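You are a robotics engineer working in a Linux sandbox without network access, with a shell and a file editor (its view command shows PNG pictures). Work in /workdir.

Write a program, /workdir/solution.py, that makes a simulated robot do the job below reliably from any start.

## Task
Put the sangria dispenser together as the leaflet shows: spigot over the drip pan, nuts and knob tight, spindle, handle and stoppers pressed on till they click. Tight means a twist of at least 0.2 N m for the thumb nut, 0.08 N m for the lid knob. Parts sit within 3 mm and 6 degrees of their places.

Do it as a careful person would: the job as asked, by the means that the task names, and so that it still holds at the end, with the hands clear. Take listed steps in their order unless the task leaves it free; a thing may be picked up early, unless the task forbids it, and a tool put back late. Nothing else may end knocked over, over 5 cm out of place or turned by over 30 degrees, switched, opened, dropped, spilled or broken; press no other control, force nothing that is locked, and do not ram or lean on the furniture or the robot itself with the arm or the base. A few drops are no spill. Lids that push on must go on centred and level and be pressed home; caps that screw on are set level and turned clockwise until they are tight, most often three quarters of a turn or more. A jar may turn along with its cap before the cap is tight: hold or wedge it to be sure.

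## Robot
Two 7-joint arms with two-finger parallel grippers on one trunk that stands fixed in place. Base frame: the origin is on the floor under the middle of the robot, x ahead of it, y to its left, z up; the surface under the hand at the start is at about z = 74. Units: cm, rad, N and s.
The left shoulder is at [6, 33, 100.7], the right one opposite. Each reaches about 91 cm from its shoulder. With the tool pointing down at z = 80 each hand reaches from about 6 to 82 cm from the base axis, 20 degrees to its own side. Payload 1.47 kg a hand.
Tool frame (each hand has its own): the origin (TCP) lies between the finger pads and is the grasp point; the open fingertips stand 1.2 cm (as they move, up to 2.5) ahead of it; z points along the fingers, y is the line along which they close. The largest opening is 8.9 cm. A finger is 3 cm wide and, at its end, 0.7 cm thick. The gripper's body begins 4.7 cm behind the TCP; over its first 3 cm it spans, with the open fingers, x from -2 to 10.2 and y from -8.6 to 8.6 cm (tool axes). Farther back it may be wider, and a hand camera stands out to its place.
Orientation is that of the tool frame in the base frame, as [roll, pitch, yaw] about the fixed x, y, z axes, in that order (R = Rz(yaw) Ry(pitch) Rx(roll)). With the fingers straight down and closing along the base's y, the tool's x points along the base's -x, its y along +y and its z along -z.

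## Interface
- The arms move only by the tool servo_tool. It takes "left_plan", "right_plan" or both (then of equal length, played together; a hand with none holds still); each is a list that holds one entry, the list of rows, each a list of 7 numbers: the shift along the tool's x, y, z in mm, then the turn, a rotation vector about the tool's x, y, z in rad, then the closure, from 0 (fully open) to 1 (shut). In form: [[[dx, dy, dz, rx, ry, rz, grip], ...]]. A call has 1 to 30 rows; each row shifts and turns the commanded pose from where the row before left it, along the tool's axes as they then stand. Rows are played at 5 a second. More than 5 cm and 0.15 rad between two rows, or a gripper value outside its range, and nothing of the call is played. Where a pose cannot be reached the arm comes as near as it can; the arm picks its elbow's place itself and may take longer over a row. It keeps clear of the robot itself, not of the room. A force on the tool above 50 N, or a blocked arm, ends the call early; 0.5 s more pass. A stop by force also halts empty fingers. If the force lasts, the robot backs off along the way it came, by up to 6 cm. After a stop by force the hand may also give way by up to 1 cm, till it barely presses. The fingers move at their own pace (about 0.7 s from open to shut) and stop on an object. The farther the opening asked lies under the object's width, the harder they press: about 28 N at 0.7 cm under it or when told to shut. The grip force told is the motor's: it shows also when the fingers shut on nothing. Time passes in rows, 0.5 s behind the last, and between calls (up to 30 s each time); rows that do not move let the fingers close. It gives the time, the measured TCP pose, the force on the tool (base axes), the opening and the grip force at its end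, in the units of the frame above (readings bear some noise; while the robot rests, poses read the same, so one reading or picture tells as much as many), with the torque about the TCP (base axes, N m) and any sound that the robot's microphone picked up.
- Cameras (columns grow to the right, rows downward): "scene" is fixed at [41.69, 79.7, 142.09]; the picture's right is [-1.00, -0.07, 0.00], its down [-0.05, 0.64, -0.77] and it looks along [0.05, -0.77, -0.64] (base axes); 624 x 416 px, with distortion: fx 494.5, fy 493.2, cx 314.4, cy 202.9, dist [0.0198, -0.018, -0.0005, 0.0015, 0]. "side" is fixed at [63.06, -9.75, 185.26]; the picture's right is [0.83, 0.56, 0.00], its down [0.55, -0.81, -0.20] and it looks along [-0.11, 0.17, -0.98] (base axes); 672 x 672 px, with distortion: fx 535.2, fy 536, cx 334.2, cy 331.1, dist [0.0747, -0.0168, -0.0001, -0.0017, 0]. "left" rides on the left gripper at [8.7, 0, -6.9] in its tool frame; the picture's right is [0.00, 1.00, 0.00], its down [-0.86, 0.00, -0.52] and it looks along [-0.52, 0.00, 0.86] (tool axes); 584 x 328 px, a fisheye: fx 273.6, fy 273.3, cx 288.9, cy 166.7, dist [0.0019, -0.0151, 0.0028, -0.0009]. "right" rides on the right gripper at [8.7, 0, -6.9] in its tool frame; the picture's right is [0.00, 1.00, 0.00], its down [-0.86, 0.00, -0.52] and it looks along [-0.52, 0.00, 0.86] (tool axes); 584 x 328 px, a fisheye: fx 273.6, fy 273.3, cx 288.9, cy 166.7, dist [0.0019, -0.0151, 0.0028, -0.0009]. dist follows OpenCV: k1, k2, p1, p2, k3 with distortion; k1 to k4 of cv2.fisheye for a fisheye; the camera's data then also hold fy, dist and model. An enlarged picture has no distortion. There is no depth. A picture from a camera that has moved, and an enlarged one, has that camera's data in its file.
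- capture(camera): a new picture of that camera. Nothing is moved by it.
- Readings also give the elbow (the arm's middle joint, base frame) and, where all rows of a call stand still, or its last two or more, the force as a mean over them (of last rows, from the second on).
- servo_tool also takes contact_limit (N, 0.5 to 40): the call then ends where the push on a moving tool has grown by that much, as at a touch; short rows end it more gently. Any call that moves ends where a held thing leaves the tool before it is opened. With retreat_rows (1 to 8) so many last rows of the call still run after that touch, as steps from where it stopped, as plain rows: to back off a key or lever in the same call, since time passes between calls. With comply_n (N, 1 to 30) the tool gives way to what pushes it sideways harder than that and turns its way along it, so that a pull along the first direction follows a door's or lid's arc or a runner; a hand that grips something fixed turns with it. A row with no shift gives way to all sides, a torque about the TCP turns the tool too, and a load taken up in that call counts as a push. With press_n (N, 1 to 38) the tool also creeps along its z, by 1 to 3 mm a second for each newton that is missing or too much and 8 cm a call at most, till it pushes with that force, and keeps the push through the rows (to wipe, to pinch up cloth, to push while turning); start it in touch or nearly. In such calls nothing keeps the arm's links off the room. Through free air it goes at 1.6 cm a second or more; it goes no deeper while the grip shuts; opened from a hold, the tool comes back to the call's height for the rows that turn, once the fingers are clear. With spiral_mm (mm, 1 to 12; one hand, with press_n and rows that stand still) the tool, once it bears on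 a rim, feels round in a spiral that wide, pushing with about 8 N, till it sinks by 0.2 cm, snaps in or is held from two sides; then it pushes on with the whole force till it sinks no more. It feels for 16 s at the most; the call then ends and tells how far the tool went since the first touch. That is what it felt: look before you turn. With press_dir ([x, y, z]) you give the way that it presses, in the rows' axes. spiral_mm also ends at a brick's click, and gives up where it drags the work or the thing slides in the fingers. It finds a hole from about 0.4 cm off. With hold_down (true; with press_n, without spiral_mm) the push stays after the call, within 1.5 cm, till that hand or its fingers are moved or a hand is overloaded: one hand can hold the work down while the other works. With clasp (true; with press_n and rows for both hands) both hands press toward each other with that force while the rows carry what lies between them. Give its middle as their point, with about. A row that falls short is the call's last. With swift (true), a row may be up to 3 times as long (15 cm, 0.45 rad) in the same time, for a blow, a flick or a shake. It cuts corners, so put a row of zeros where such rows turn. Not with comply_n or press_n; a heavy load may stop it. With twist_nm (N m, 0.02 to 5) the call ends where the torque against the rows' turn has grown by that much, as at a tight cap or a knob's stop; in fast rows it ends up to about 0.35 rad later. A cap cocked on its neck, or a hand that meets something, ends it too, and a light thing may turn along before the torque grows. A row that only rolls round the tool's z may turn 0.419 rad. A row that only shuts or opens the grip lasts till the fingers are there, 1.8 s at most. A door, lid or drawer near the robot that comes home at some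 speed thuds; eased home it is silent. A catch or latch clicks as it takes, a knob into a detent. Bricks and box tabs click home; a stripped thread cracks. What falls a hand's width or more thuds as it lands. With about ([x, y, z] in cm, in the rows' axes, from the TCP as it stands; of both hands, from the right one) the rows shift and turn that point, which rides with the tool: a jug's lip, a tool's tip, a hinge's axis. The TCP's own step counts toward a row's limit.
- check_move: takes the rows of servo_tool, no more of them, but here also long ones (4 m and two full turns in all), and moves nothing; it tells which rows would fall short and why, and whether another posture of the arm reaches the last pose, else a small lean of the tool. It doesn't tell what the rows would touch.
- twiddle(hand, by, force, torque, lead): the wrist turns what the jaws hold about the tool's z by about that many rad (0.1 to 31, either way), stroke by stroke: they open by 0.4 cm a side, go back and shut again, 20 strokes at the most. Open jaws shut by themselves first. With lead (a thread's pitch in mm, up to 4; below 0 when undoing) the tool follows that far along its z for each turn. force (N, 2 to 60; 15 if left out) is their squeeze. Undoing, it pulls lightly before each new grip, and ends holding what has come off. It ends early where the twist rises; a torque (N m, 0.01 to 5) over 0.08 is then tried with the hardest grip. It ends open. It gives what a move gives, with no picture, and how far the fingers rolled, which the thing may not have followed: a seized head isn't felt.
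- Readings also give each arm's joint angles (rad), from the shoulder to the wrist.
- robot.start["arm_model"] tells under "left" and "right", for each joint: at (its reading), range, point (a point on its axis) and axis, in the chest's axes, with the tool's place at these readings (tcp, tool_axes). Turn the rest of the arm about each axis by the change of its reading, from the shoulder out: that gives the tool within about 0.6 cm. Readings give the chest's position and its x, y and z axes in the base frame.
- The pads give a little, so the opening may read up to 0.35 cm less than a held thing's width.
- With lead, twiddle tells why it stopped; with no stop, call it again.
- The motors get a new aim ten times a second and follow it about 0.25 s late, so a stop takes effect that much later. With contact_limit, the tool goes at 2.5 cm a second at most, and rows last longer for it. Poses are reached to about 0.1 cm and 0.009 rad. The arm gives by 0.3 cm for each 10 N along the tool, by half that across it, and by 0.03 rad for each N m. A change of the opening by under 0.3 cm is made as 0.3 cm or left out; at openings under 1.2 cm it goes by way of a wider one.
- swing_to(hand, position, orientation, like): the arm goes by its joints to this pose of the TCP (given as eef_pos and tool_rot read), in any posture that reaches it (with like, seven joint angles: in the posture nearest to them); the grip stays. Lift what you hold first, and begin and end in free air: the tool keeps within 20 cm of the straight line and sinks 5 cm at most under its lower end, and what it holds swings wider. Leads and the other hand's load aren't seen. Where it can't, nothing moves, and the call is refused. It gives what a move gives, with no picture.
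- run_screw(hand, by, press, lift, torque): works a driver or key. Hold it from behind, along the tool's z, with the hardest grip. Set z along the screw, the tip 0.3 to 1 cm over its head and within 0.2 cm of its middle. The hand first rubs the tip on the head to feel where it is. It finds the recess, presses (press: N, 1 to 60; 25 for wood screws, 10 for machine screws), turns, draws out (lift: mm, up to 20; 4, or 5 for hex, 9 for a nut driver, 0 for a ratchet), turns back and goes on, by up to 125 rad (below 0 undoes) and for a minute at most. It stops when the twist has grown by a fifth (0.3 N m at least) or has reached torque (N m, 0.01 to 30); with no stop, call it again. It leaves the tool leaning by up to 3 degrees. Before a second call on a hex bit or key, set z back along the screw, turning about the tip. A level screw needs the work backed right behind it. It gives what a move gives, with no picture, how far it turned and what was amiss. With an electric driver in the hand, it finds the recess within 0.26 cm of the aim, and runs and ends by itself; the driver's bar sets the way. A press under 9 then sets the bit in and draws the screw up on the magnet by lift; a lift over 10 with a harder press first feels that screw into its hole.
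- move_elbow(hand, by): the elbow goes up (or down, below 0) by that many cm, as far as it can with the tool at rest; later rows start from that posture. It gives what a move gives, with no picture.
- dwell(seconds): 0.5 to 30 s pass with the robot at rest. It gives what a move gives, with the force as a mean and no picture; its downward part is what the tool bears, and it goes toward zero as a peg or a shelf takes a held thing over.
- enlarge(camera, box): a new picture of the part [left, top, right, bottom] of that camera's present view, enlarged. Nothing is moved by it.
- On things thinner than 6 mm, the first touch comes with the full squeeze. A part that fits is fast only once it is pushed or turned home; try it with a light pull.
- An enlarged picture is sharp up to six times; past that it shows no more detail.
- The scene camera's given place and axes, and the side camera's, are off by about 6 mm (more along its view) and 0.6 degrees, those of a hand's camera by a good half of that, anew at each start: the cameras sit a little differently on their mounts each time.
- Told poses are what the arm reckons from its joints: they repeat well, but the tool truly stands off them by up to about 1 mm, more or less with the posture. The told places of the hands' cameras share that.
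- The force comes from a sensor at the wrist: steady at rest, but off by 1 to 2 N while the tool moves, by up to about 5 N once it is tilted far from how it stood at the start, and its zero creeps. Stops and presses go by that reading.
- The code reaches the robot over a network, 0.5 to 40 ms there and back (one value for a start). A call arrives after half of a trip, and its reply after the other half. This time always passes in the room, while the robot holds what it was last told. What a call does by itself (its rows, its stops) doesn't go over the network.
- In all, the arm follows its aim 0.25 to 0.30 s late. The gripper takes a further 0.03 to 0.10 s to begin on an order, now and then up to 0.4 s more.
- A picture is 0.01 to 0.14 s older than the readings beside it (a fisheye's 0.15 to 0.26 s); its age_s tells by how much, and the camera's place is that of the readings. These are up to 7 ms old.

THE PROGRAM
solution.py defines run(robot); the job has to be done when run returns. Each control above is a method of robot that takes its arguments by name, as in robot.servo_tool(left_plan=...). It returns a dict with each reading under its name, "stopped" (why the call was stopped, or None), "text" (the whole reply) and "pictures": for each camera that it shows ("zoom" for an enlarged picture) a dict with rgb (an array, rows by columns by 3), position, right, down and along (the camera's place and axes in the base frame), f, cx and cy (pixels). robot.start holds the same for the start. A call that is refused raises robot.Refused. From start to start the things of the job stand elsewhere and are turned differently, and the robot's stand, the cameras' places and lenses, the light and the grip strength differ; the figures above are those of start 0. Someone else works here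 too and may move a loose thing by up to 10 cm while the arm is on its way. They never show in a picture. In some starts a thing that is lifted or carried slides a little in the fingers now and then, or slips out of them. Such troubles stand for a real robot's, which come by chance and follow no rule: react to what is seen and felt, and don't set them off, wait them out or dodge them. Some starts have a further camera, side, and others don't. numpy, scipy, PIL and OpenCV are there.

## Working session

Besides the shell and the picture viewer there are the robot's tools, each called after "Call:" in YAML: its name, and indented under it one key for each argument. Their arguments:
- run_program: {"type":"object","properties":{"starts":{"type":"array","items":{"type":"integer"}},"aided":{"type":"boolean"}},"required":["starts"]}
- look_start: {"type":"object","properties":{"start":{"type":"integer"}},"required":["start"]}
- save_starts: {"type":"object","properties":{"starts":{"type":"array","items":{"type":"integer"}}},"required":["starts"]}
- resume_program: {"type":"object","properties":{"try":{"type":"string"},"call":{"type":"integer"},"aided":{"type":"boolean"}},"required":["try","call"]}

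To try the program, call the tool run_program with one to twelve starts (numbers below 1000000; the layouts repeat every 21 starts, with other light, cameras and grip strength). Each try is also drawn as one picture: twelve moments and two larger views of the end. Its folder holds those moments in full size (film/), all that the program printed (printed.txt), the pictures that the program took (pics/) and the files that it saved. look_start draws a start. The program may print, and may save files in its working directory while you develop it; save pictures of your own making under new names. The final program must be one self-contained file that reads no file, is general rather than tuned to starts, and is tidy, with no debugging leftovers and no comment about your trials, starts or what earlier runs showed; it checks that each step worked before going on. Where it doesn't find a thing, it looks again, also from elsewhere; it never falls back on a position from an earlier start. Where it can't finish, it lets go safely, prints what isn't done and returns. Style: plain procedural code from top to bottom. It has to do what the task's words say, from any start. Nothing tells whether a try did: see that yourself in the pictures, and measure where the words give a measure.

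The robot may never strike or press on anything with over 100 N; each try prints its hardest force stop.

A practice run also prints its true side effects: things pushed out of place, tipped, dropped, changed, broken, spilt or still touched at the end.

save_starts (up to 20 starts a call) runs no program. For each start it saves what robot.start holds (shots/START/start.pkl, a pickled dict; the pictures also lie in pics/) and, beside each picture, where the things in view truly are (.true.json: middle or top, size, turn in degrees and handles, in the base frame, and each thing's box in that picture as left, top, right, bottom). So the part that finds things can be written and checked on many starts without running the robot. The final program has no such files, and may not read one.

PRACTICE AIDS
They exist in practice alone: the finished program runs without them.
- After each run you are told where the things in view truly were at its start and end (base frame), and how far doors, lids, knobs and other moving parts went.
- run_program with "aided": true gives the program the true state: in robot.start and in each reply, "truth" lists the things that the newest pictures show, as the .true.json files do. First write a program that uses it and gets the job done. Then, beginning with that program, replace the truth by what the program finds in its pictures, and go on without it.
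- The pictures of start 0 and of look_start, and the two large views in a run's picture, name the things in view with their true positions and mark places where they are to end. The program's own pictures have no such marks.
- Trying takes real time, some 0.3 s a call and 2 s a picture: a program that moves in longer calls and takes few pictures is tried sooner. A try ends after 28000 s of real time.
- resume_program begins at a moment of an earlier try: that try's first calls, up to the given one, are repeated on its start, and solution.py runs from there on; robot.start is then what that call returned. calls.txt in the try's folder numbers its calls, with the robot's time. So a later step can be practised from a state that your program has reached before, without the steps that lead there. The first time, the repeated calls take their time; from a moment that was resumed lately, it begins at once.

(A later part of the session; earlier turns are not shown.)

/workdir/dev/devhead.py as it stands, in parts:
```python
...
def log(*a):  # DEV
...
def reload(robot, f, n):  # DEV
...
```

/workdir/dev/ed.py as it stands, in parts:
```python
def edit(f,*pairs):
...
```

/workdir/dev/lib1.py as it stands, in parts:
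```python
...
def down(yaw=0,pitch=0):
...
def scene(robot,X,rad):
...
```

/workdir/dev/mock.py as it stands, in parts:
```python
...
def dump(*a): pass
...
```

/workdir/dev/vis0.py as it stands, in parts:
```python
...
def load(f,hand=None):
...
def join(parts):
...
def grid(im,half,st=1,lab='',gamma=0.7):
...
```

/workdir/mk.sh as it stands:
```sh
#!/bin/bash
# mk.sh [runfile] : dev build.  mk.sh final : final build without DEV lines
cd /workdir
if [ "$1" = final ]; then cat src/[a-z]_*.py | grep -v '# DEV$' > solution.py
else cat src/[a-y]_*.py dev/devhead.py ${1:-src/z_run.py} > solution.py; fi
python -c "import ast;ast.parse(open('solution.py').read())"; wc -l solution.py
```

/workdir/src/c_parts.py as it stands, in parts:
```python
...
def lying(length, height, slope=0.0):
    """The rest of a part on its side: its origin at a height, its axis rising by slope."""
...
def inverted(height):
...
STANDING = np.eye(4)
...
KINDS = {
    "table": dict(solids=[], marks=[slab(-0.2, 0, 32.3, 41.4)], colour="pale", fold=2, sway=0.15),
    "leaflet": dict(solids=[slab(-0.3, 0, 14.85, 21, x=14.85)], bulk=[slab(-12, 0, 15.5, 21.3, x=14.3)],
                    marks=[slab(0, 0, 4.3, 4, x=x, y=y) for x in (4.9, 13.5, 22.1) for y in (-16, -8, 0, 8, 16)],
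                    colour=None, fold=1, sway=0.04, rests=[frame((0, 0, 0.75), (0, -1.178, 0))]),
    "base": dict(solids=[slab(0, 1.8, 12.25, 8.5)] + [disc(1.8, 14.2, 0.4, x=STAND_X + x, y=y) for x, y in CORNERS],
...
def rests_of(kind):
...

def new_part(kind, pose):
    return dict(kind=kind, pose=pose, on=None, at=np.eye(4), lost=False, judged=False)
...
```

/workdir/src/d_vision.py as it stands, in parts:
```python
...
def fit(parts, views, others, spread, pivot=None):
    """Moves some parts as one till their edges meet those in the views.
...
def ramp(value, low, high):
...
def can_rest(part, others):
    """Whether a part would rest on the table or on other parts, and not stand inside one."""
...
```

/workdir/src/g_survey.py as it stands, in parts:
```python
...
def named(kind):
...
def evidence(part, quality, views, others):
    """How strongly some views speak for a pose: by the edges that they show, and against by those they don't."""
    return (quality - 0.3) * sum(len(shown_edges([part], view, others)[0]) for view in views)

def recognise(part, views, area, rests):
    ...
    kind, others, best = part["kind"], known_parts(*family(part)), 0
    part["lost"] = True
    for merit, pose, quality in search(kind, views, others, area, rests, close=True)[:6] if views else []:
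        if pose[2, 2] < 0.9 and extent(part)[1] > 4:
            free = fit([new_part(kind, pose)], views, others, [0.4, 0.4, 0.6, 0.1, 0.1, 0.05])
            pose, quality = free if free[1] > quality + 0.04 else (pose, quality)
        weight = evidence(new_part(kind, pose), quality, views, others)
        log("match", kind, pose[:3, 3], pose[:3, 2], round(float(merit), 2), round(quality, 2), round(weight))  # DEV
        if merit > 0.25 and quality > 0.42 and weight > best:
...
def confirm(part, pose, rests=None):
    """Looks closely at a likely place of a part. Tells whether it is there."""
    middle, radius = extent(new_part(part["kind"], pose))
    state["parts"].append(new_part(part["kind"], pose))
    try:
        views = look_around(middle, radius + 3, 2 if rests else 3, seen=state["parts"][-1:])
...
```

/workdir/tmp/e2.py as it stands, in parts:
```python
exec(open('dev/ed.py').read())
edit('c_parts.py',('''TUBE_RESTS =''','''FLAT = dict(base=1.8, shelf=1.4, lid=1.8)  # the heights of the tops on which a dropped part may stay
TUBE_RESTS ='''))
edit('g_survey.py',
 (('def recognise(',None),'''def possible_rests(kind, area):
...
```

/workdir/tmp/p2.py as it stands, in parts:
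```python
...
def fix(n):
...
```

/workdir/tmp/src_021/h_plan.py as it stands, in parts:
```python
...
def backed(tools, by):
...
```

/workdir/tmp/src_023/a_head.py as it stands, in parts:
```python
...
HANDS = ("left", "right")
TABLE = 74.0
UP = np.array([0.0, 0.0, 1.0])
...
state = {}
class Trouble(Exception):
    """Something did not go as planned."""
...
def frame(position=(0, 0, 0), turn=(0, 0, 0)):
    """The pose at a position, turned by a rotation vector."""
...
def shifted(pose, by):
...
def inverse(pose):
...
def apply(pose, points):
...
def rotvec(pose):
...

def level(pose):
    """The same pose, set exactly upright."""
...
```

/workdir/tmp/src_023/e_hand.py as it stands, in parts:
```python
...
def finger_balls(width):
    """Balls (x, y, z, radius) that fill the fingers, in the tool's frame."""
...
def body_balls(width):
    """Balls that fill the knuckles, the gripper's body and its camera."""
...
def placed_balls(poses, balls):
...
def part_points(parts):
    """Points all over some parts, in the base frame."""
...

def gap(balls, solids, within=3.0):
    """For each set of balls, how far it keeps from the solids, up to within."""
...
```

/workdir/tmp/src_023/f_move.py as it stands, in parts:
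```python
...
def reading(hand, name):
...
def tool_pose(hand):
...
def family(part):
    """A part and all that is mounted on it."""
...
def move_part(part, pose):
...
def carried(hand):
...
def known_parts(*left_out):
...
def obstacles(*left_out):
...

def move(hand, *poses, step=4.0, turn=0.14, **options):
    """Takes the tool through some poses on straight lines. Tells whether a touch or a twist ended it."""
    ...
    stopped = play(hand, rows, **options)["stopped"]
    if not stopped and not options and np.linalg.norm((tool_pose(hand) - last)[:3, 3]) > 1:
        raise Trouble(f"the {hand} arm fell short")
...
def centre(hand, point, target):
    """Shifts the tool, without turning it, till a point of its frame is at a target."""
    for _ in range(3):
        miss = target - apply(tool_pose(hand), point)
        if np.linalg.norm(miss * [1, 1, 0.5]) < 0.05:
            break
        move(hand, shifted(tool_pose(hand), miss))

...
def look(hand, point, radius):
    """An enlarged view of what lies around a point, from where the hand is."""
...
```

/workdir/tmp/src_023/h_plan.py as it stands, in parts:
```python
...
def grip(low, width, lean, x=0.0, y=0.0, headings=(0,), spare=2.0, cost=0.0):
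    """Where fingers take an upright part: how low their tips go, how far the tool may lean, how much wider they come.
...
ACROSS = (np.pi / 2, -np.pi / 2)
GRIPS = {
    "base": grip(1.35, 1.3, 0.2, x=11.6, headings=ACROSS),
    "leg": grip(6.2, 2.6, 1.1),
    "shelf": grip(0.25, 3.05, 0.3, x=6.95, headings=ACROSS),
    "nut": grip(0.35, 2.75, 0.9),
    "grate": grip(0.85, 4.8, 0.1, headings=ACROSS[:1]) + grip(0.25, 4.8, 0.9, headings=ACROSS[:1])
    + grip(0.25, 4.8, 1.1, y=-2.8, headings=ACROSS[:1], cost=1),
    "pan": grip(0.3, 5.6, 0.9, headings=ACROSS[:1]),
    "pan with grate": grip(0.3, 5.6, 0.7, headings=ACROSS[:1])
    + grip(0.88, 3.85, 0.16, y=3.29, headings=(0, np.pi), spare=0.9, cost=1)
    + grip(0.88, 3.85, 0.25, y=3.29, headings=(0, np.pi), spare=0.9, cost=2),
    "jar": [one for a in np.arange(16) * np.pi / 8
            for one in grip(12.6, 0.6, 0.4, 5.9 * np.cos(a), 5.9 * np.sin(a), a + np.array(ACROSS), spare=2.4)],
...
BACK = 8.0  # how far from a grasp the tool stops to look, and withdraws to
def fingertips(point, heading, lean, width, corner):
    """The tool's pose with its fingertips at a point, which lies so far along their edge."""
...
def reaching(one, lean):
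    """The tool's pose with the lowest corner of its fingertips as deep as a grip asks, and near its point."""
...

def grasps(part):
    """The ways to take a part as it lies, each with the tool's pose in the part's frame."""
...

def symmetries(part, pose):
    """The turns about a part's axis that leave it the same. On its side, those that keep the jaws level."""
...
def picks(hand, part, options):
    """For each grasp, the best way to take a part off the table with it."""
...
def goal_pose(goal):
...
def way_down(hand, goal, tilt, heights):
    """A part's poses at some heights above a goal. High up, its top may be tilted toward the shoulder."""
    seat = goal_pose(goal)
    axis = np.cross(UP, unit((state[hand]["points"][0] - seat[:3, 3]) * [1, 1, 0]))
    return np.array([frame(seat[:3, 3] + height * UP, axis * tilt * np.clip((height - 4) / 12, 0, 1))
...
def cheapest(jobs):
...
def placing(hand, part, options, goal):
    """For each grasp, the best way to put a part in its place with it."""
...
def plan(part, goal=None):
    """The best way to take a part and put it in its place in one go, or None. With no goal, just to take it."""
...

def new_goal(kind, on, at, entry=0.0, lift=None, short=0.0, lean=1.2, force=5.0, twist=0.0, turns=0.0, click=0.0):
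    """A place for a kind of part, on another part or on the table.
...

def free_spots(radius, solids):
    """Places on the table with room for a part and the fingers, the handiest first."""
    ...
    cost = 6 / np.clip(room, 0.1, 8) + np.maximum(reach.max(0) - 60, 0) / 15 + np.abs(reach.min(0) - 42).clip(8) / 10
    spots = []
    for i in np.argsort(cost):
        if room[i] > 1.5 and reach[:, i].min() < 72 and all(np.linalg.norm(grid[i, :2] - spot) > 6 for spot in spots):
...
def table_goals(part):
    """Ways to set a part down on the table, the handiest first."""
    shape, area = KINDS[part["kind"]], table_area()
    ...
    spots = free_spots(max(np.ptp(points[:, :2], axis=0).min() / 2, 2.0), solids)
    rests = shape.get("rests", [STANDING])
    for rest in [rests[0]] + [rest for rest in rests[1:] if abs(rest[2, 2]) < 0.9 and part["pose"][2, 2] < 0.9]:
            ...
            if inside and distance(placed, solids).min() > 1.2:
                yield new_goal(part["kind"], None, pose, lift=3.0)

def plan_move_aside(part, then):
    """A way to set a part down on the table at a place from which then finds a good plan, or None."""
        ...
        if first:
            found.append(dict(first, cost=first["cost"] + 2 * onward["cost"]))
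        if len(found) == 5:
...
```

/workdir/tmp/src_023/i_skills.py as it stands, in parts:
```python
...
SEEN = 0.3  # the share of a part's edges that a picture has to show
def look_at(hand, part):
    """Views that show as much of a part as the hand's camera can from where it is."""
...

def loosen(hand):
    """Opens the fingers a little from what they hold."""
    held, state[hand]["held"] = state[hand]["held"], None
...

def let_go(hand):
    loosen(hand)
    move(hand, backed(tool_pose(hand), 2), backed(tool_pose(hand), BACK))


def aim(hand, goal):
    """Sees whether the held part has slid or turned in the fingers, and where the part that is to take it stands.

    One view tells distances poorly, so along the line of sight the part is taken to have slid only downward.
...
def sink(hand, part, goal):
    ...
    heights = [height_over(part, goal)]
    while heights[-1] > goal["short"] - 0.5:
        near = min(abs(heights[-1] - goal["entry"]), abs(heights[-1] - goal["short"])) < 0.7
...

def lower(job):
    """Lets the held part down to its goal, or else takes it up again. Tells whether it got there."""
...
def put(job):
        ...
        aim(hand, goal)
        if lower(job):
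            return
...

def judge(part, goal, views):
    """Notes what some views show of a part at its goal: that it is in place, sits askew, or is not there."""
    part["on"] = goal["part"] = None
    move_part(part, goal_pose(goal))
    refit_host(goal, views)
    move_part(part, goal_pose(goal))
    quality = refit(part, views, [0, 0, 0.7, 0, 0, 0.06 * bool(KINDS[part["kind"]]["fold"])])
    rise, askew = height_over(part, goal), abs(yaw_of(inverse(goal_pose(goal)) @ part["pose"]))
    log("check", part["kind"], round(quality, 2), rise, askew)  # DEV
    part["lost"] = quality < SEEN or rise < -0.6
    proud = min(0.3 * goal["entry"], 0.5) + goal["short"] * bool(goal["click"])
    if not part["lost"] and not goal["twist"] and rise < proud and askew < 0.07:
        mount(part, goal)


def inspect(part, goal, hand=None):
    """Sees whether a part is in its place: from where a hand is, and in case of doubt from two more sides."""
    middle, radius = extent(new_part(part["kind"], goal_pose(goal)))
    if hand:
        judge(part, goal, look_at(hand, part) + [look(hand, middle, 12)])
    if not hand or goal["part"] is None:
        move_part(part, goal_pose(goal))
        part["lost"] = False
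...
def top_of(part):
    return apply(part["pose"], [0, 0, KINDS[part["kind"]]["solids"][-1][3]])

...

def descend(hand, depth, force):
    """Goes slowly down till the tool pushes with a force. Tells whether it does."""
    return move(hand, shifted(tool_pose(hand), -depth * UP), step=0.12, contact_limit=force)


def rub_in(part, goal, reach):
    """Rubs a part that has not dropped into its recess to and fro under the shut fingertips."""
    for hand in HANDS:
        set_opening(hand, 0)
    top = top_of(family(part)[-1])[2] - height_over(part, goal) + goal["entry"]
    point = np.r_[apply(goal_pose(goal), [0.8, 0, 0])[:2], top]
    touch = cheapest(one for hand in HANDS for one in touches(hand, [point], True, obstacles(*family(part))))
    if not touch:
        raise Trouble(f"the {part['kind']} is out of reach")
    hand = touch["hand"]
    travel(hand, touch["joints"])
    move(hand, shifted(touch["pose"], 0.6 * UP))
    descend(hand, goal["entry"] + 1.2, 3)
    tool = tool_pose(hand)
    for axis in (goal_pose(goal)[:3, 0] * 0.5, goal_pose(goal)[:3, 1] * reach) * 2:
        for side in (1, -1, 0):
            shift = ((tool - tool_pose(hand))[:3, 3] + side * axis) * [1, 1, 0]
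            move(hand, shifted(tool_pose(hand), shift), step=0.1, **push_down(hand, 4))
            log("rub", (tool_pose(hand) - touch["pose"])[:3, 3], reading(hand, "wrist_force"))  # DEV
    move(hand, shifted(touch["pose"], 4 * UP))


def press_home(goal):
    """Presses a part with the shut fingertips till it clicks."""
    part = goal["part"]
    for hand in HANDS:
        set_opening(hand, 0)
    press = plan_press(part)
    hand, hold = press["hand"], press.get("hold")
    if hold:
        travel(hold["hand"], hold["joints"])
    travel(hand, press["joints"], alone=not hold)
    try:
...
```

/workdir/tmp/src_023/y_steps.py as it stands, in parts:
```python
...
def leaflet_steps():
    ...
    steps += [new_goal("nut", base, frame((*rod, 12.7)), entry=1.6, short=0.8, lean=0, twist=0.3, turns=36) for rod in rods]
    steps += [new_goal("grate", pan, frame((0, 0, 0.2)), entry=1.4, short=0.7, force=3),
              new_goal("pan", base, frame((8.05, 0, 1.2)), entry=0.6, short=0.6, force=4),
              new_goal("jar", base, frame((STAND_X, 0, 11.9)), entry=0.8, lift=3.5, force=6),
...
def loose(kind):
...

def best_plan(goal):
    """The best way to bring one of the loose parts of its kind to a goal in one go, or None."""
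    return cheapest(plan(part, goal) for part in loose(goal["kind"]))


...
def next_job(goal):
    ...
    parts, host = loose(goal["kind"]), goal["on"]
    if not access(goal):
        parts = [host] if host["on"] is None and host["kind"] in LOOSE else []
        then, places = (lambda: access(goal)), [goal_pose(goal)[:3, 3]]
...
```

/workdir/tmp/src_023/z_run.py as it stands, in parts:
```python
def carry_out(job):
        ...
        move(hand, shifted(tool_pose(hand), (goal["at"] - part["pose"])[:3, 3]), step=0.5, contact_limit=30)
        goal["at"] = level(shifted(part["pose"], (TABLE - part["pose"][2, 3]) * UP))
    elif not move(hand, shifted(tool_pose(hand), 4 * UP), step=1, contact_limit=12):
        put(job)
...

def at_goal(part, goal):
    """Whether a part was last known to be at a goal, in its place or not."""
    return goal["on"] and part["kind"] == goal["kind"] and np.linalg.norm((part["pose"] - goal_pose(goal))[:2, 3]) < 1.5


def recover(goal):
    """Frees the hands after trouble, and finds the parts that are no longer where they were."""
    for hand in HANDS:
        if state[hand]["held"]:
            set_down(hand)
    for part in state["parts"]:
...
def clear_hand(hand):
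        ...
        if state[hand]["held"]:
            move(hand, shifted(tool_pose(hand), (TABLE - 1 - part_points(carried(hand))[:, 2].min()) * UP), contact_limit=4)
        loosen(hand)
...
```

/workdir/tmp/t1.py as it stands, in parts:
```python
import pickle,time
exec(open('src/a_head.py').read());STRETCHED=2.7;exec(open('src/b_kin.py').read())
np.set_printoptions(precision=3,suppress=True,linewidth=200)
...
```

```bash
cd /workdir && cat > tmp/e3.py <<'EOF'
exec(open('dev/ed.py').read())
edit('g_survey.py',
 ('(quality - 0.3) * sum','(quality - 0.4) * sum'),
 ('''            pose, quality = free if free[1] > quality + 0.04 else (pose, quality)
''','''            pose, quality = free if free[1] > quality + 0.04 else (pose, quality)
            pose = shifted(pose, max(TABLE - lowest([new_part(kind, pose)]), 0) * UP)
'''))
edit('e_hand.py',
 ('''def gap(balls''','''def lowest(parts):
    return part_points(parts)[:, 2].min()


def gap(balls'''))
edit('f_move.py',
 ('''    for _ in range(3):
        miss = target - apply(tool_pose(hand), point)
        if np.linalg.norm(miss * [1, 1, 0.5]) < 0.05:
            break
        move(hand, shifted(tool_pose(hand), miss))''','''    for gain in (1, 0.7, 0.6):
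        miss = target - apply(tool_pose(hand), point)
        if np.linalg.norm(miss * [1, 1, 0.5]) < 0.05:
            break
        move(hand, shifted(tool_pose(hand), gain * miss))'''))
edit('h_plan.py',
 ('''    + grip(0.25, 4.8, 1.1, y=-2.8, headings=ACROSS[:1], cost=1),''','''    + grip(0.25, 4.8, 1.1, y=-2.8, headings=ACROSS[:1], cost=1)
    + grip(0.8, 3.6, 0.25, y=3.15, headings=(0, np.pi), spare=0.9, cost=4),'''),
 (('''    "pan with grate":''','''    "jar": ['''),'''    "pan with grate": grip(0.3, 5.6, 0.7, headings=ACROSS[:1])
    + grip(0.95, 3.85, 0.0, y=3.29, headings=(0, np.pi), spare=0.9, cost=1)
    + grip(0.9, 3.85, 0.25, y=3.29, headings=(0, np.pi), spare=0.9, cost=2),
'''),
 (('def grasps(','def symmetries('),'''def tumbled(part):
    """Whether a part lies neither upright nor as it usually does."""
    return all(abs(part["pose"][2, 2] - rest[2, 2]) > 0.3 for rest in (STANDING, rests_of(part["kind"])[0]))


def grasps(part):
    """The ways to take a part as it lies, each with the tool's pose in the part's frame."""
    name, found = " with ".join(member["kind"] for member in family(part)), []
    for one in GRIPS[name]:
        if part["pose"][2, 2] > 0.9:
            leans = [lean for lean in (0, 0.08, 0.16, 0.25, 0.35, 0.45, 0.6, 0.75, 0.9, 1.0, 1.1, 1.2) if lean <= one["lean"]]
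            for lean in sorted({*leans, *np.negative(leans)}):
                found.append(dict(one, pose=reaching(one, lean), cost=one["cost"] + abs(lean) * (1 + 0.3 * (lean < 0))))
        elif part["pose"][2, 2] < -0.9:
            length = KINDS[name]["solids"][-1][3]
            turned = dict(one, at=(0, 0, max(0.25, length - 3.3)))
            for lean in (0, 0.3, -0.3, 0.55, -0.55, 0.7, -0.7, 0.85, -0.85, 1.0, -1.0):
                found.append(dict(one, pose=inverted(length) @ reaching(turned, lean), cost=abs(abs(lean) - 0.8)))
        else:
            point = np.maximum(one["at"], [0, 0, 0.8])
            height = apply(part["pose"], point)[2] - lowest([part])
            for tilt in np.arange(-0.9, 1.1, 0.15):
                for side in (1, -1):
                    lean = side * (np.arccos(part["pose"][2, 2]) - tilt)
                    corner = side * np.sign(tilt) * np.clip(1.5 - (height - 0.25) / max(abs(np.sin(tilt)), 0.01), 0, 1.2)
                    pose = fingertips(point, one["heading"], lean, one["width"], corner)
                    found.append(dict(one, pose=pose, cost=0.5 * (tilt ** 2 + lean ** 2)))
    return found


'''),
 ('''    seat = goal_pose(goal)
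    axis =''','''    seat = goal_pose(goal) @ goal["slant"]
    axis ='''),
 (('def new_goal(','def free_spots('),'''def new_goal(kind, on, at, entry=0.0, lift=None, short=0.0, lean=1.2, force=5.0, twist=0.0, turns=0.0, click=0.0,
             slant=STANDING):
    """A place for a kind of part, on another part or on the table.

    The part comes down from lift above its place, first meets the other one at entry, and is let down to within
    short of it with force. The tool leans by lean at the most. From there the part is screwed till the twist
    is reached, or pressed with up to click N. With a slant, it comes down in that pose and is tucked in.
    """
    return dict(kind=kind, on=on, at=at, entry=entry, lift=lift or entry + 2.3, short=short, lean=lean, force=force,
                twist=twist, turns=turns, click=click, slant=slant, turned=0.0, heard=0, part=None, done=False, tries=0)


def tucked(goal):
    return goal["slant"][2, 2] < 1


'''),
 ('''    spots = []
''','''    cost += ramp(np.min(np.abs(grid[:, [0, 1, 1]] - [x0, y0, y1]), axis=1), 18, 4)
    spots = []
'''),
 (('''    rests = shape.get("rests", [STANDING])''','''        span ='''),'''    rests = rests_of(part["kind"])[:1 + tumbled(part)]
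    for rest in [rest for rest in rests if abs(np.arccos(rest[2, 2]) - np.arccos(part["pose"][2, 2])) < 2.2]:
'''),
 ('''pose, lift=3.0)''','''pose, lift=3.0, short=0.8 * tumbled(part))'''),
)
edit('y_steps.py',
 ('''    steps += [new_goal("grate", pan, frame((0, 0, 0.2)), entry=1.4, short=0.7, force=3),
              new_goal("pan", base, frame((8.05, 0, 1.2)), entry=0.6, short=0.6, force=4),''',
 '''    slant = frame((2.2, 0, 0), (0, 0.2, 0)) @ frame((-2.8, 0, 0))
    steps += [new_goal("grate", pan, frame((0, 0, 0.2)), entry=1.4, short=0.7, force=3),
              new_goal("pan", base, frame((8.05, 0, 1.2)), entry=0.6, force=4, slant=slant),'''),
 ('''def best_plan(goal):
    """The best way to bring one of the loose parts of its kind to a goal in one go, or None."""
    return cheapest(plan(part, goal) for part in loose(goal["kind"]))
''','''def at_goal(part, goal):
    """Whether a part was last known to be at a goal, in its place or not."""
    return goal["on"] and part["kind"] == goal["kind"] and np.linalg.norm((part["pose"] - goal_pose(goal))[:2, 3]) < 1.5


def best_plan(goal):
    """The best way to bring a loose part to a goal in one go, or None. One that is there already comes first."""
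    parts = loose(goal["kind"])
    return cheapest(plan(part, goal) for part in [part for part in parts if at_goal(part, goal)] or parts)
'''),
 ('''    if not access(goal):
''','''    if any(map(tumbled, parts)):
        parts = [part for part in parts if tumbled(part)][:1]
        then, places = (lambda: plan(parts[0])), [parts[0]["pose"][:3, 3]]
    elif not access(goal):
'''),
)
edit('z_run.py',
 (('def at_goal(','def recover('),''),
 ('''        goal["at"] = level(shifted(part["pose"], (TABLE - part["pose"][2, 3]) * UP))
''','''        goal["at"] = level(shifted(part["pose"], (TABLE - part["pose"][2, 3]) * UP))
'''),
 ('''    let_go(hand)
    if not goal["on"]:
        move_part(part, goal["at"])
        refit_loose(part, look_at(hand, part))
''','''    let_go(hand)
    if not goal["on"]:
        move_part(part, goal["at"])
        if goal["short"]:
            part["lost"] = not confirm(part, goal["at"])
        else:
            refit_loose(part, look_at(hand, part))
'''),
 ('''(TABLE - 1 - part_points(carried(hand))[:, 2].min())''','''(TABLE - 1 - lowest(carried(hand)))'''),
)
edit('i_skills.py',
 ('''    loosen(hand)
    move(hand, backed(tool_pose(hand), 2), backed(tool_pose(hand), BACK))''','''    """Opens the fingers and withdraws them, as far as the arm reaches."""
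    loosen(hand)
    move(hand, backed(tool_pose(hand), 2), backed(tool_pose(hand), BACK), may_fall_short=True)'''),
 ('''    while heights[-1] > goal["short"] - 0.5:''','''    while heights[-1] > goal["short"] * bool(goal["on"]) - 0.5:'''),
 ('''def lower(job):''','''def descend(hand, depth, force):
    """Goes slowly down till the tool pushes with a force. Tells whether it does."""
    return move(hand, shifted(tool_pose(hand), -depth * UP), step=0.12, contact_limit=force)


def feel_wall(hand, way, reach):
    """Goes slowly one way. Tells whether the tool meets something within reach, though not at once."""
    start = tool_pose(hand)
    touched = move(hand, shifted(start, reach * way), step=0.06, contact_limit=3)
    log("wall", touched, (tool_pose(hand) - start)[:3, 3] @ way, reading(hand, "wrist_force"))  # DEV
    return touched and (tool_pose(hand) - start)[:3, 3] @ way > 0.05


def tuck(job):
    """Leads the held pan into its recess, a lower corner first: up to the end wall, then up to the outer wall.

    Tells whether it met both. It is left there at a slant, from which it drops in.
    """
    hand, goal = job["hand"], job["goal"]
    seat, grasp = goal_pose(goal), goal["slant"] @ job["turn"] @ inverse(state[hand]["held"]["pose"])
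    end = np.sign(grasp[1, 3])
    dip = seat @ frame((0, 4.4 * end, 0), (-0.06 * end, 0, 0)) @ frame((0, -4.4 * end, 0)) @ inverse(seat)
    tool = shifted(dip @ seat @ grasp, -0.5 * end * seat[:3, 1])
    move(hand, shifted(tool, goal["lift"] * UP), shifted(tool, 1.3 * UP), step=1)
    touched = descend(hand, 1.9, 3)
    log("tuck", touched, (tool_pose(hand) - tool)[:3, 3], reading(hand, "wrist_force"))  # DEV
    if touched and (tool_pose(hand) - tool)[2, 3] < 0.55:
        move(hand, shifted(tool_pose(hand), 0.2 * UP))
        if feel_wall(hand, end * seat[:3, 1], 1.3):
            move(hand, shifted(inverse(dip) @ tool_pose(hand), -0.1 * end * seat[:3, 1]))
            if feel_wall(hand, seat[:3, 0], 1.5):
                return True
    move(hand, shifted(tool_pose(hand), 1.5 * UP), shifted(seat @ grasp, goal["lift"] * UP), step=1)
    return False


def lower(job):'''),
 ('''def descend(hand, depth, force):
    """Goes slowly down till the tool pushes with a force. Tells whether it does."""
    return move(hand, shifted(tool_pose(hand), -depth * UP), step=0.12, contact_limit=force)


def rub_in''','''def rub_in'''),
 ('''        if lower(job):''','''        if tuck(job) if tucked(goal) else lower(job):'''),
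 (('def judge(','def inspect('),'''def judge(part, goal, views):
    """Notes what some views show of a part at its goal: that it is in place, sits askew, or is not there."""
    part["on"] = goal["part"] = None
    move_part(part, goal_pose(goal))
    refit_host(goal, views)
    move_part(part, goal_pose(goal))
    spread = [0.3, 0.3, 0.5, 0.06, 0.1, 0.04] if tucked(goal) else [0, 0, 0.7, 0, 0, 0.06 * bool(KINDS[part["kind"]]["fold"])]
    quality = refit(part, views, spread, goal_pose(goal))
    rise, askew = height_over(part, goal), np.abs(rotvec(inverse(goal_pose(goal)) @ part["pose"])).max()
    log("check", part["kind"], round(quality, 2), rise, askew)  # DEV
    part["lost"] = quality < SEEN or rise < -0.6
    proud = min(0.3 * goal["entry"], 0.5) + goal["short"] * bool(goal["click"])
    if not part["lost"] and not goal["twist"] and rise < proud and askew < 0.07:
        mount(part, goal)
    if not part["lost"] and goal["twist"]:
        length = KINDS[part["kind"]]["solids"][-1][3]
        pose, better = fit([new_part(part["kind"], goal_pose(goal) @ inverted(length))], views, known_parts(part), spread)
        log("inverted?", better, pose[:3, 3] - goal_pose(goal)[:3, 3])  # DEV
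        move_part(part, pose if better > quality else part["pose"])


'''),
 ('''    if hand:
        judge(part, goal, look_at(hand, part) + [look(hand, middle, 12)])
    if not hand or goal["part"] is None:''','''    goal["part"] = None
    if hand and not tucked(goal):
        judge(part, goal, look_at(hand, part) + [look(hand, middle, 12)])
    if goal["part"] is None:'''),
 ('''    let_go(hand)
    raise Trouble(f"the {part['kind']} does not get tight")''','''    part["lost"] = True
    let_go(hand)
    raise Trouble(f"the {part['kind']} does not get tight")'''),
)
edit('f_move.py',
 ('def move(hand, *poses, step=4.0, turn=0.14, **options):','def move(hand, *poses, step=4.0, turn=0.14, may_fall_short=False, **options):'),
 ('if not stopped and not options and np','if not (stopped or options or may_fall_short) and np'))
EOF
python tmp/e3.py; . tmp/lg.sh; lg 023 36 200 | sed -n '/STEP 0/,/STEP 1 /p'; grep -E "^(8[6-9]|9[0-2]) " runs/023_start36/trace.txt | cut -c1-420
```

```text
120/56 STEP 0 base cpu 77 13:30:16
120/56 JOB nut -> None left cost 1.62 tilt 0 lean 0 [34.28 -26.96 74.] [34.75 18.36 74.]
140/63 refit nut 0.46 [0 -0.13 0] 
150/68 take nut left False 2.73 2.75 [0.01 -0.01 -0.07]
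157/73 refit nut 0.64 [-0.09 0.14 -0.16] [0. 0 0.]
157/73 slid [0.02 0.11 -0.02] sight [-0.69 0.19 -0.69]
[0.04 -0.02 -0.04]
166/80 refit nut 0.51 [0.16 -0.02 0] 
166/80 JOB base -> None left cost 0.24 tilt None lean 0 [54.86 -16.76 74.] [44.15 -16.76 74.]
171/85 refit base 0.87 [-0.02 -0.05 0] 
178/88 take base left False 1.32 1.30 [0.02 0.04 0]
185/91 TROUBLE the left arm fell short
185/91 STEP 1 leg cpu 88 13:32:14
86 174.8 servo l 8 {'contact_limit': 4} e[43.27, -18.05, 79.18] t[3.141, 0.003, -1.464] w[0.0, 0.3, 0.0] t[-0.05, 0.0, 0.0] w3.36 | 
87 176.3 servo l 5 {'contact_limit': 4} e[43.31, -18.09, 77.82] t[3.141, 0.003, -1.464] w[0.0, -0.1, 0.0] t[0.01, 0.0, 0.01] w3.36 | 
88 177.5 servo l 1  e[43.26, -18.08, 77.85] t[3.138, -0.006, -1.463] w[-2.2, 0.7, 1.4] t[0.02, 0.12, 0.05] w1.32 | 
89 182.4 servo l 22 {'contact_limit': 30} e[33.85, -17.72, 77.95] t[-3.12, -0.002, -1.454] w[10.7, 3.3, 2.6] t[0.03, -0.39, -0.04] w1.32 | 
90 183.8 servo l 1  e[33.84, -17.71, 77.94] t[-3.122, -0.002, -1.454] w[-0.1, 0.2, 0.0] t[-0.01, -0.02, 0.01] w2.21 | 
91 185.0 servo l 3  e[32.7, -18.05, 85.84] t[3.141, -0.005, -1.463] w[0.2, 0.3, -0.2] t[-0.03, 0.02, 0.0] w2.21 | 
92 194.8 servo r 1  e[30.03, -48.0, 114.06] t[-3.138, -0.099, 0.003] w[-0.1, -0.1, 0.1] t[0.01, -0.03, 0.0] w4.64 | 
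```

```bash
cd /workdir && cat > tmp/e4.py <<'EOF'
exec(open('dev/ed.py').read())
edit('h_plan.py',
 ('''            found.append(dict(first, cost=first["cost"] + 2 * onward["cost"]))''','''            unusual = abs(goal["at"][2, 2] - rests_of(part["kind"])[0][2, 2])
            found.append(dict(first, cost=first["cost"] + 2 * onward["cost"] + 10 * unusual))'''))
edit('g_survey.py',
 ('''    state["parts"].append(new_part(part["kind"], pose))
    try:''','''    part["lost"] = True
    state["parts"].append(new_part(part["kind"], pose))
    try:'''))
edit('z_run.py',('''            part["lost"] = not confirm(part, goal["at"])''','''            confirm(part, goal["at"])'''))
EOF
python tmp/e4.py
cat > tmp/p7.py <<'EOF'
exec(open('tmp/p2.py').read().split("if sys.argv")[0])
rng=np.random.default_rng(int(sys.argv[1]))
for n in map(int,sys.argv[1:]):
  out=[]
  for kind in ('nut','blue stopper','knob','handle','leg','ice tube'):
    for k,rest in enumerate(rests_of(kind)):
        fix(n);steps=leaflet_steps();p=named(kind)[0];p['pose']=frame((*p['pose'][:2,3],74),(0,0,rng.uniform(-3,3)))@rest
        if not tumbled(p) or not can_rest(p,known_parts(p)):continue
        g=[g for g in steps if g['kind']==kind][0];s=f'{kind[:4]}{k}:';t=time.time()
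        try:
          for _ in range(4):
            if not tumbled(p):break
            j=next_job(g);a=np.arccos(min(1,-(j['part']['pose']@j['pose'])[2,2]));b=np.arccos(min(1,-(j['goal']['at']@j['turn']@j['pose'])[2,2]))
            s+=f"({'' if j['part'] is p else j['part']['kind']}{a:.1f}>{b:.1f})";move_part(j['part'],j['goal']['at'])
          else:s+='LOOP'
        except Trouble as e:s+='FAIL'
        out.append(s+f'{time.time()-t:.0f}s')
  print(n,' '.join(out),flush=True)
EOF
export OMP_NUM_THREADS=1 OPENBLAS_NUM_THREADS=1; (timeout 550 python tmp/p7.py 0 1 2 > tmp/pa.txt 2>&1 &  timeout 550 python tmp/p2.py 0 1 2 3 4 5 6 7 8 9 17 > tmp/pb.txt 2>&1; wait); cat tmp/pa.txt tmp/pb.txt
```

```text
/workdir/src/h_plan.py:233: RuntimeWarning: invalid value encountered in arccos
  for rest in [rest for rest in rests if abs(np.arccos(rest[2, 2]) - np.arccos(part["pose"][2, 2])) < 2.2]:
0 nut1:(0.9>0.7)3s nut2:(1.0>0.6)(0.6>1.0)5s blue1:(0.6>0.5)3s blue2:(0.6>1.0)3s blue3:FAIL100s knob1:(0.3>1.0)3s knob2:FAIL16s hand2:FAIL32s leg1:(0.3>0.3)(0.8>0.8)10s leg2:(0.5>0.9)3s ice 1:(0.2>0.2)(0.8>0.8)18s ice 2:(0.8>0.7)(0.8>0.8)10s ice 3:(0.2>0.3)(0.8>0.8)19s ice 4:(0.8>1.0)5s
1 nut1:(0.5>1.1)2s nut2:(0.9>0.7)(0.9>0.7)6s blue1:(0.2>0.9)2s blue2:(0.5>1.1)4s blue3:FAIL48s knob1:(0.1>1.2)2s knob2:FAIL43s hand2:(1.0>0.6)4s leg1:(0.2>0.2)(0.8>0.8)8s leg2:(0.0>0.2)(0.8>0.8)8s ice 1:(0.8>0.8)6s ice 2:(0.8>0.7)(0.8>0.8)9s ice 3:(0.6>0.8)5s ice 4:(0.8>1.0)5s
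/workdir/src/h_plan.py:233: RuntimeWarning: invalid value encountered in arccos
  for rest in [rest for rest in rests if abs(np.arccos(rest[2, 2]) - np.arccos(part["pose"][2, 2])) < 2.2]:
0 <handl 31 6s> (nut 11s) pan:l2.0 (lid 3s) 48
1 <nut 29 7s> <spind 24 1s> <base 7 0s> (baske 12s) (lid 1s) 54
2 <pan 19 1s> <spind 20 1s> <base 10 0s> THERE IS NO WAY TO BRING THE GRATE TO ITS PLACE 24
3 (nut 5s) spin:r2.2 (handl 3s) (lid 3s) 49
4 <blue  28 7s> pan:r2.0 ice :r2.1 (lid 3s) 45
5 <leg 41 11s> <base 9 0s> pan:r2.2 (spind 2s) (handl 2s) (lid 2s) 54
6 (nut 5s) (ice t 17s) (baske 10s) (lid 2s) 65
7 <nut 20 8s> <nut 38 7s> <base 3 0s> (lid 1s) (knob 5s) 51
8 (lid 2s) 35
9 <blue  44 6s> ice :r2.0 (lid 2s) 36
17 <spind 30 6s> (nut 6s) grat:r5.5 (handl 1s) (lid 2s) (knob 6s) 51
```

```bash
cd /workdir && cat > tmp/e5.py <<'EOF'
exec(open('dev/ed.py').read())
edit('a_head.py',('''def level(pose):''','''def incline(pose):
    """The angle between a pose's z axis and the vertical."""
    return np.arccos(np.clip(pose[2, 2], -1, 1))


def level(pose):'''))
edit('h_plan.py',
 ('''abs(np.arccos(rest[2, 2]) - np.arccos(part["pose"][2, 2])) < 2.2''','''abs(incline(rest) - incline(part["pose"])) < 2.2'''),
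 ('''side * (np.arccos(part["pose"][2, 2]) - tilt)''','''side * (incline(part["pose"]) - tilt)'''),
 ('''cost=1)
    + grip(0.8, 3.6, 0.25, y=3.15, headings=(0, np.pi), spare=0.9, cost=4),''','''cost=1),
    "grate for the seated pan": grip(0.8, 3.6, 0.25, y=3.15, headings=(0, np.pi), spare=0.9),'''),
 ('''    for one in GRIPS[name]:''','''    if name == "grate" and named("pan")[0]["on"]:
        name = "grate for the seated pan"
    for one in GRIPS[name]:'''))
EOF
python tmp/e5.py; sed -i "s/for kind in ('nut','blue stopper','knob','handle','leg','ice tube')/for kind in os.environ.get('K','nut,blue stopper,knob,handle,leg,ice tube').split(',')/" tmp/p7.py
export OMP_NUM_THREADS=1 OPENBLAS_NUM_THREADS=1; (K="blue stopper,knob,handle" timeout 300 python tmp/p7.py 0 1 2 3 4 > tmp/pa.txt 2>&1 &  timeout 300 python tmp/p2.py 2 17 10 11 > tmp/pb.txt 2>&1; wait); cat tmp/pa.txt tmp/pb.txt
```

```text
0 blue1:(0.6>0.5)3s blue2:(0.2>0.3)(0.3>0.8)9s blue3:FAIL87s knob1:(0.2>0.2)(0.8>0.6)9s knob2:FAIL43s hand2:(1.0>0.6)1s
1 blue1:(0.4>0.6)2s blue2:(0.9>0.7)2s blue3:FAIL49s knob1:(1.1>0.3)2s knob2:FAIL42s hand2:(1.0>0.6)3s
2 <pan 19 1s> <spind 20 1s> <base 10 0s> (grate 4s) pan:r2.0 (baske 9s) (lid 1s) 45
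17 <spind 30 6s> (nut 6s) (grate 1s) (handl 1s) (lid 2s) (knob 6s) 50
10 (nut 8s) (nut 6s) (pan 1s) (spind 2s) (knob 8s) 61
11 <spind 48 6s> (grate 1s) (lid 2s) 36
```

```bash
cd /workdir && cat > tmp/p8.py <<'EOF'
exec(open('tmp/p2.py').read().split("if sys.argv")[0])
fix(1)
for kind,k in (('blue stopper',3),('knob',2)):
    p=named(kind)[0];p['pose']=frame((*p['pose'][:2,3],74))@rests_of(kind)[k]
    opts=grasps(p);print(kind,tumbled(p))
    for h in HANDS: print(h,np.round([x[0] for x in picks(h,p,opts)],1))
    gs=list(table_goals(p));print(len(gs))
    for g in gs[:3]:
        for h in HANDS: print(h,np.round([x['cost'] for x in placing(h,p,opts,g)],1))
    g=gs[0];down=way_down('left',g,0,[g['short']])[0]
    for o in opts[-4:]:
        for T in down@symmetries(p,down)@o['pose']:
            f=placed_balls(T,finger_balls(o['width']+.8));b=placed_balls(T,body_balls(o['width']+.8));print(round(np.arccos(-T[2,2]),2),(f[:,2]-f[:,3]).min()-74,(b[:,2]-b[:,3]).min()-74)
EOF
python tmp/p8.py
```

```text
blue stopper True
left [inf inf inf inf inf inf inf inf inf inf inf]
right [0.2 0.3 0.3 0.3 0.3 0.3 0.6 0.3 inf 0.4 inf]
112
left [inf inf inf inf inf inf inf inf inf inf inf]
right [inf inf inf inf inf inf inf inf inf inf inf]
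left [inf inf inf inf inf inf inf inf inf inf inf]
right [inf inf inf inf inf inf inf inf inf inf inf]
left [inf inf inf inf inf inf inf inf inf inf inf]
right [inf inf inf inf inf inf inf inf inf inf inf]
1.21 0.6505671415589234 -5.603785835882533
2.91 -1.08566838750221 -28.647980502308044
2.91 -1.08566838750221 -28.647980502308044
1.21 0.6505671415589234 0.44152119869632145
1.06 0.8026467808470699 -3.5488325276133423
3.06 -1.2107976709016839 -29.44611131334618
3.06 -1.2107976709016839 -29.44611131334618
1.06 0.8026467808470699 2.2947907311397273
knob True
left [0.3 0.4 0.3 0.4 inf 0.5 inf 0.4 inf 0.5 inf]
right [inf inf inf inf inf inf inf inf inf inf inf]
112
left [inf inf inf inf inf inf inf inf inf inf inf]
right [inf inf inf inf inf inf inf inf inf inf inf]
left [inf inf inf inf inf inf inf inf inf inf inf]
right [inf inf inf inf inf inf inf inf inf inf inf]
left [inf inf inf inf inf inf inf inf inf inf inf]
right [inf inf inf inf inf inf inf inf 0.7 inf 0.5]
0.99 0.367498810706266 -2.9896366695375463
2.69 -1.279740913079081 -27.086318872315232
2.69 -1.279740913079081 -27.086318872315232
0.99 0.367498810706266 2.725354540818145
0.84 0.5913569074936476 -0.7974441451622027
2.84 -1.503228533924883 -28.731473236138278
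2.84 -1.503228533924883 -28.73147323613827
0.84 0.5913569074936476 3.4217228233858066
```

```bash
cd /workdir && cat > tmp/e6.py <<'EOF'
exec(open('dev/ed.py').read())
edit('c_parts.py',('''def new_part(kind, pose):''','''def length_of(kind):
    return KINDS[kind]["solids"][-1][3]


def new_part(kind, pose):'''))
edit('h_plan.py',
 ('''    rests = rests_of(part["kind"])[:1 + tumbled(part)]
''','''    rests = rests_of(part["kind"])[:1] + [lying(length_of(part["kind"]), shape["solids"][-1][4])] * int(tumbled(part))
'''),
 ('''            length = KINDS[name]["solids"][-1][3]
            turned = dict(one, at=(0, 0, max(0.25, length - 3.3)))''','''            turned = dict(one, at=(0, 0, max(0.25, length_of(name) - 3.3)))'''),
 ('''pose=inverted(length) @''','''pose=inverted(length_of(name)) @'''),
 ('''    """Ways to set a part down on the table, the handiest first."""''','''    """Ways to set a part down on the table, the handiest first. A tumbled one may be laid on its side on its way up."""'''))
edit('i_skills.py',
 ('''        length = KINDS[part["kind"]]["solids"][-1][3]
        pose, better = fit([new_part(part["kind"], goal_pose(goal) @ inverted(length))], views, known_parts(part), spread)''',
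 '''        flipped = new_part(part["kind"], goal_pose(goal) @ inverted(length_of(part["kind"])))
        pose, better = fit([flipped], views, known_parts(part), spread)'''),
 ('''[0, 0, KINDS[part["kind"]]["solids"][-1][3]])''','''[0, 0, length_of(part["kind"])])'''))
EOF
python tmp/e6.py
cat > dev/e8.py <<'EOF'


def which_start(robot):
    import glob
    for f in glob.glob("/workdir/runs/02[1-9]_start*/s0.pkl"):
        s = _pickle.load(open(f, "rb"))
        if np.allclose(s["left"]["lens"]["position"], robot.start["pictures"]["left"]["position"], atol=0.02) and abs(s["left"]["lens"]["f"] - robot.start["pictures"]["left"]["f"]) < 0.01 and np.allclose(s["left"]["at"], robot.start["arm_model"]["left"]["at"], atol=0.01):
            return f, int(f.split("start")[1].split("/")[0])


def true(*names):
    for t in state["read"].get("truth", []):
        if any(n in t["name"] for n in names):
            log("TRUE", t["name"], t["centre"], t.get("size"), {k: v for k, v in t.items() if k not in ("name", "centre", "size", "box", "handles")})


def work(goal, until):
    for _ in range(8):
        try:
            recover(goal)
            if until():
                return True
            advance(goal)
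        except Trouble as trouble:
            log("TROUBLE", trouble)
            dump(f"t{state['ncall']}")
    return False


def pan_trials(count):
    steps = state["steps"]
    base, pan = named("base")[0], named("pan")[0]
    while not steps[0]["done"]:
        work(steps[0], lambda: steps[0]["done"])
    for goal in steps[1:10]:
        state["room"] += [(goal_pose(goal), shape) for shape in KINDS[goal["kind"]]["solids"]]
    work(steps[10], lambda: steps[10]["done"])
    for k in range(count):
        log("PAN TRIAL", k)
        ok = work(steps[11], lambda: steps[11]["part"] is not None)
        log("PAN RESULT", ok, "want", goal_pose(steps[11])[:3, 3])
        true("pan", "grate")
        if not ok or k == count - 1:
            break
        pan["on"] = steps[11]["part"] = None
        room, state["room"] = state["room"], state["room"][:-14]
        try:
            carry_out(plan_move_aside(pan, lambda: plan(pan)))
        except Trouble as trouble:
            log("TROUBLE (setup)", trouble)
        state["room"] = room


def tumble_trial(kind, how):
    part = min(loose(kind), key=lambda part: (plan(part) or dict(cost=99))["cost"])
    goal = [g for g in state["steps"] if g["kind"] == kind][0]
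    log("TUMBLE", kind, how)
    try:
        for stage in how:
            goals = []
            rest = lying(length_of(kind), KINDS[kind]["solids"][-1][4]) if stage == "l" else inverted(length_of(kind))
            solids = [(pose, [*solid[:7], 0, 0]) for pose, solid in obstacles(part)[1:]]
            for spot in free_spots(6, solids)[:4]:
                for yaw in np.arange(8) * np.pi / 4 if stage == "l" else [0]:
                    job = plan(part, new_goal(kind, None, frame((*spot, TABLE), (0, 0, yaw)) @ rest, lift=3.0, short=0.9))
                    goals += [job] if job else []
                if goals:
                    break
            carry_out(goals[np.random.default_rng(state["ncall"]).integers(len(goals))])
            true(kind.split()[-1])
    except Exception as trouble:
        log("TROUBLE (setup)", trouble)
    log("RIGHTING", kind, part["pose"][:3, 2])
    ok = work(goal, lambda: not tumbled(part) and not part["lost"])
    log("TUMBLE RESULT", kind, ok, part["pose"][:3, 3], part["pose"][:3, 2])
    true(kind.split()[-1])


def run(robot):
    state.update(robot=robot, read=dict(robot.start))
    f, n = which_start(robot)
    reload(robot, f, n)
    state["ncall"] = 0
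    state["steps"] = leaflet_steps()
    try:
        PLAN[n]()
    except Exception:
        log(_tb.format_exc())
    for hand in HANDS:
        clear_hand(hand)
    dump("end")
EOF
cat > tmp/plan.py <<'EOF'
PLAN = {
    37: lambda: pan_trials(3), 39: lambda: pan_trials(3), 40: lambda: pan_trials(3), 38: lambda: pan_trials(3),
    31: lambda: [tumble_trial(*a) for a in (("nut", "li"), ("ice tube", "l"), ("knob", "li"))],
    32: lambda: [tumble_trial(*a) for a in (("basket", "li"), ("blue stopper", "li"), ("leg", "l"))],
    34: lambda: [tumble_trial(*a) for a in (("ice tube", "li"), ("handle", "i"), ("basket", "l"), ("nut", "l"))],
}
EOF
cat src/z_run.py dev/e8.py tmp/plan.py > tmp/run.py; ./mk.sh tmp/run.py
export OMP_NUM_THREADS=1 OPENBLAS_NUM_THREADS=1; (K="blue stopper,knob,handle" timeout 200 python tmp/p7.py 0 1 2 > tmp/pa.txt 2>&1 &  K="blue stopper,knob,nut" timeout 200 python tmp/p7.py 3 4 5 > tmp/pb.txt 2>&1; wait); cat tmp/pa.txt tmp/pb.txt; python - <<'EOF'
import pickle,glob,json
for f in sorted(glob.glob('/workdir/runs/02[1-9]_start*/s0.pkl'))[-10:]:
    s=pickle.load(open(f,'rb'));print(f[14:26],s['left']['lens']['position'],s['left']['lens']['f'],len(s['room']),end=' | ')
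print(json.load(open(glob.glob('/workdir/shots/0/pics/*scene.true.json')[0]))['things'][0])
EOF
```

```text
2242 solution.py
0 blue1:(0.6>0.5)3s blue2:(0.2>0.2)(0.9>0.7)9s blue3:(0.9>0.7)(0.6>1.0)5s knob1:(0.2>0.1)(0.6>1.0)8s knob2:(0.9>0.7)(0.6>1.0)7s hand2:(1.0>0.6)1s
1 blue1:(0.4>0.6)2s blue2:(0.9>0.7)2s blue3:(1.0>0.6)(0.9>0.7)4s knob1:(1.1>0.3)2s knob2:(0.9>0.7)(0.9>0.7)4s hand2:(1.0>0.6)3s
2 blue1:(0.6>0.5)2s blue2:(0.3>0.3)(0.6>1.0)6s blue3:(0.9>0.7)(0.6>1.0)3s knob1:(0.3>0.0)(0.9>0.7)6s knob2:(0.8>0.7)(0.5>1.1)6s hand2:(1.0>0.6)2s
3 blue1:(0.6>0.5)3s blue2:(0.9>0.7)3s blue3:(0.9>0.7)(0.6>1.0)6s knob1:(0.7>0.5)(0.6>1.0)9s knob2:(0.9>0.7)(0.6>1.0)7s nut1:(0.9>0.7)3s nut2:(0.9>0.7)(0.6>1.0)6s
4 blue1:FAIL0s blue2:(0.0>0.0)(0.6>1.0)7s blue3:(0.9>0.7)(0.6>1.0)4s knob1:(0.2>1.2)3s knob2:(0.9>0.7)(0.6>1.0)5s nut1:(0.6>1.0)2s nut2:(0.9>0.7)(0.9>0.7)5s
5 blue1:(0.5>0.6)2s blue2:(0.5>1.1)4s blue3:(1.0>0.6)(0.6>1.0)4s knob1:(0.0>0.3)(0.6>1.0)6s knob2:(1.0>0.6)(0.6>1.0)4s nut1:(0.9>0.7)2s nut2:(1.0>0.6)(0.6>1.0)4s
023_start31/ [ 39.87  22.4  106.22] 273.6 6 | 023_start32/ [ 33.37  19.51 111.69] 273.6 6 | 023_start33/ [ 43.59  38.3  110.71] 273.6 6 | 023_start34/ [ 34.01  17.94 112.65] 273.6 6 | 023_start35/ [ 32.78  20.47 111.29] 273.6 6 | 023_start36/ [ 35.33  14.42 108.12] 273.6 6 | 023_start37/ [ 27.14  15.98 115.77] 273.6 6 | 023_start38/ [ 47.16  31.21 105.42] 273.6 6 | 023_start39/ [ 33.83  18.44 111.02] 273.6 6 | 023_start40/ [ 37.93  25.98 105.23] 273.6 6 | {'name': 'dispenser base', 'centre': [52.8, 0.8, 81.1], 'size': [17.0, 24.5, 14.3], 'yaw': -90.0, 'tilt': 0, 'foot_top_z': [74.0, 88.3], 'box': [220, 135, 347, 243]}
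```

```bash
cd /workdir && sed -i 's/\[:-14\]/[:-13]/' dev/e8.py && cat src/z_run.py dev/e8.py tmp/plan.py > tmp/run.py; ./mk.sh tmp/run.py
```

```text
2242 solution.py
```

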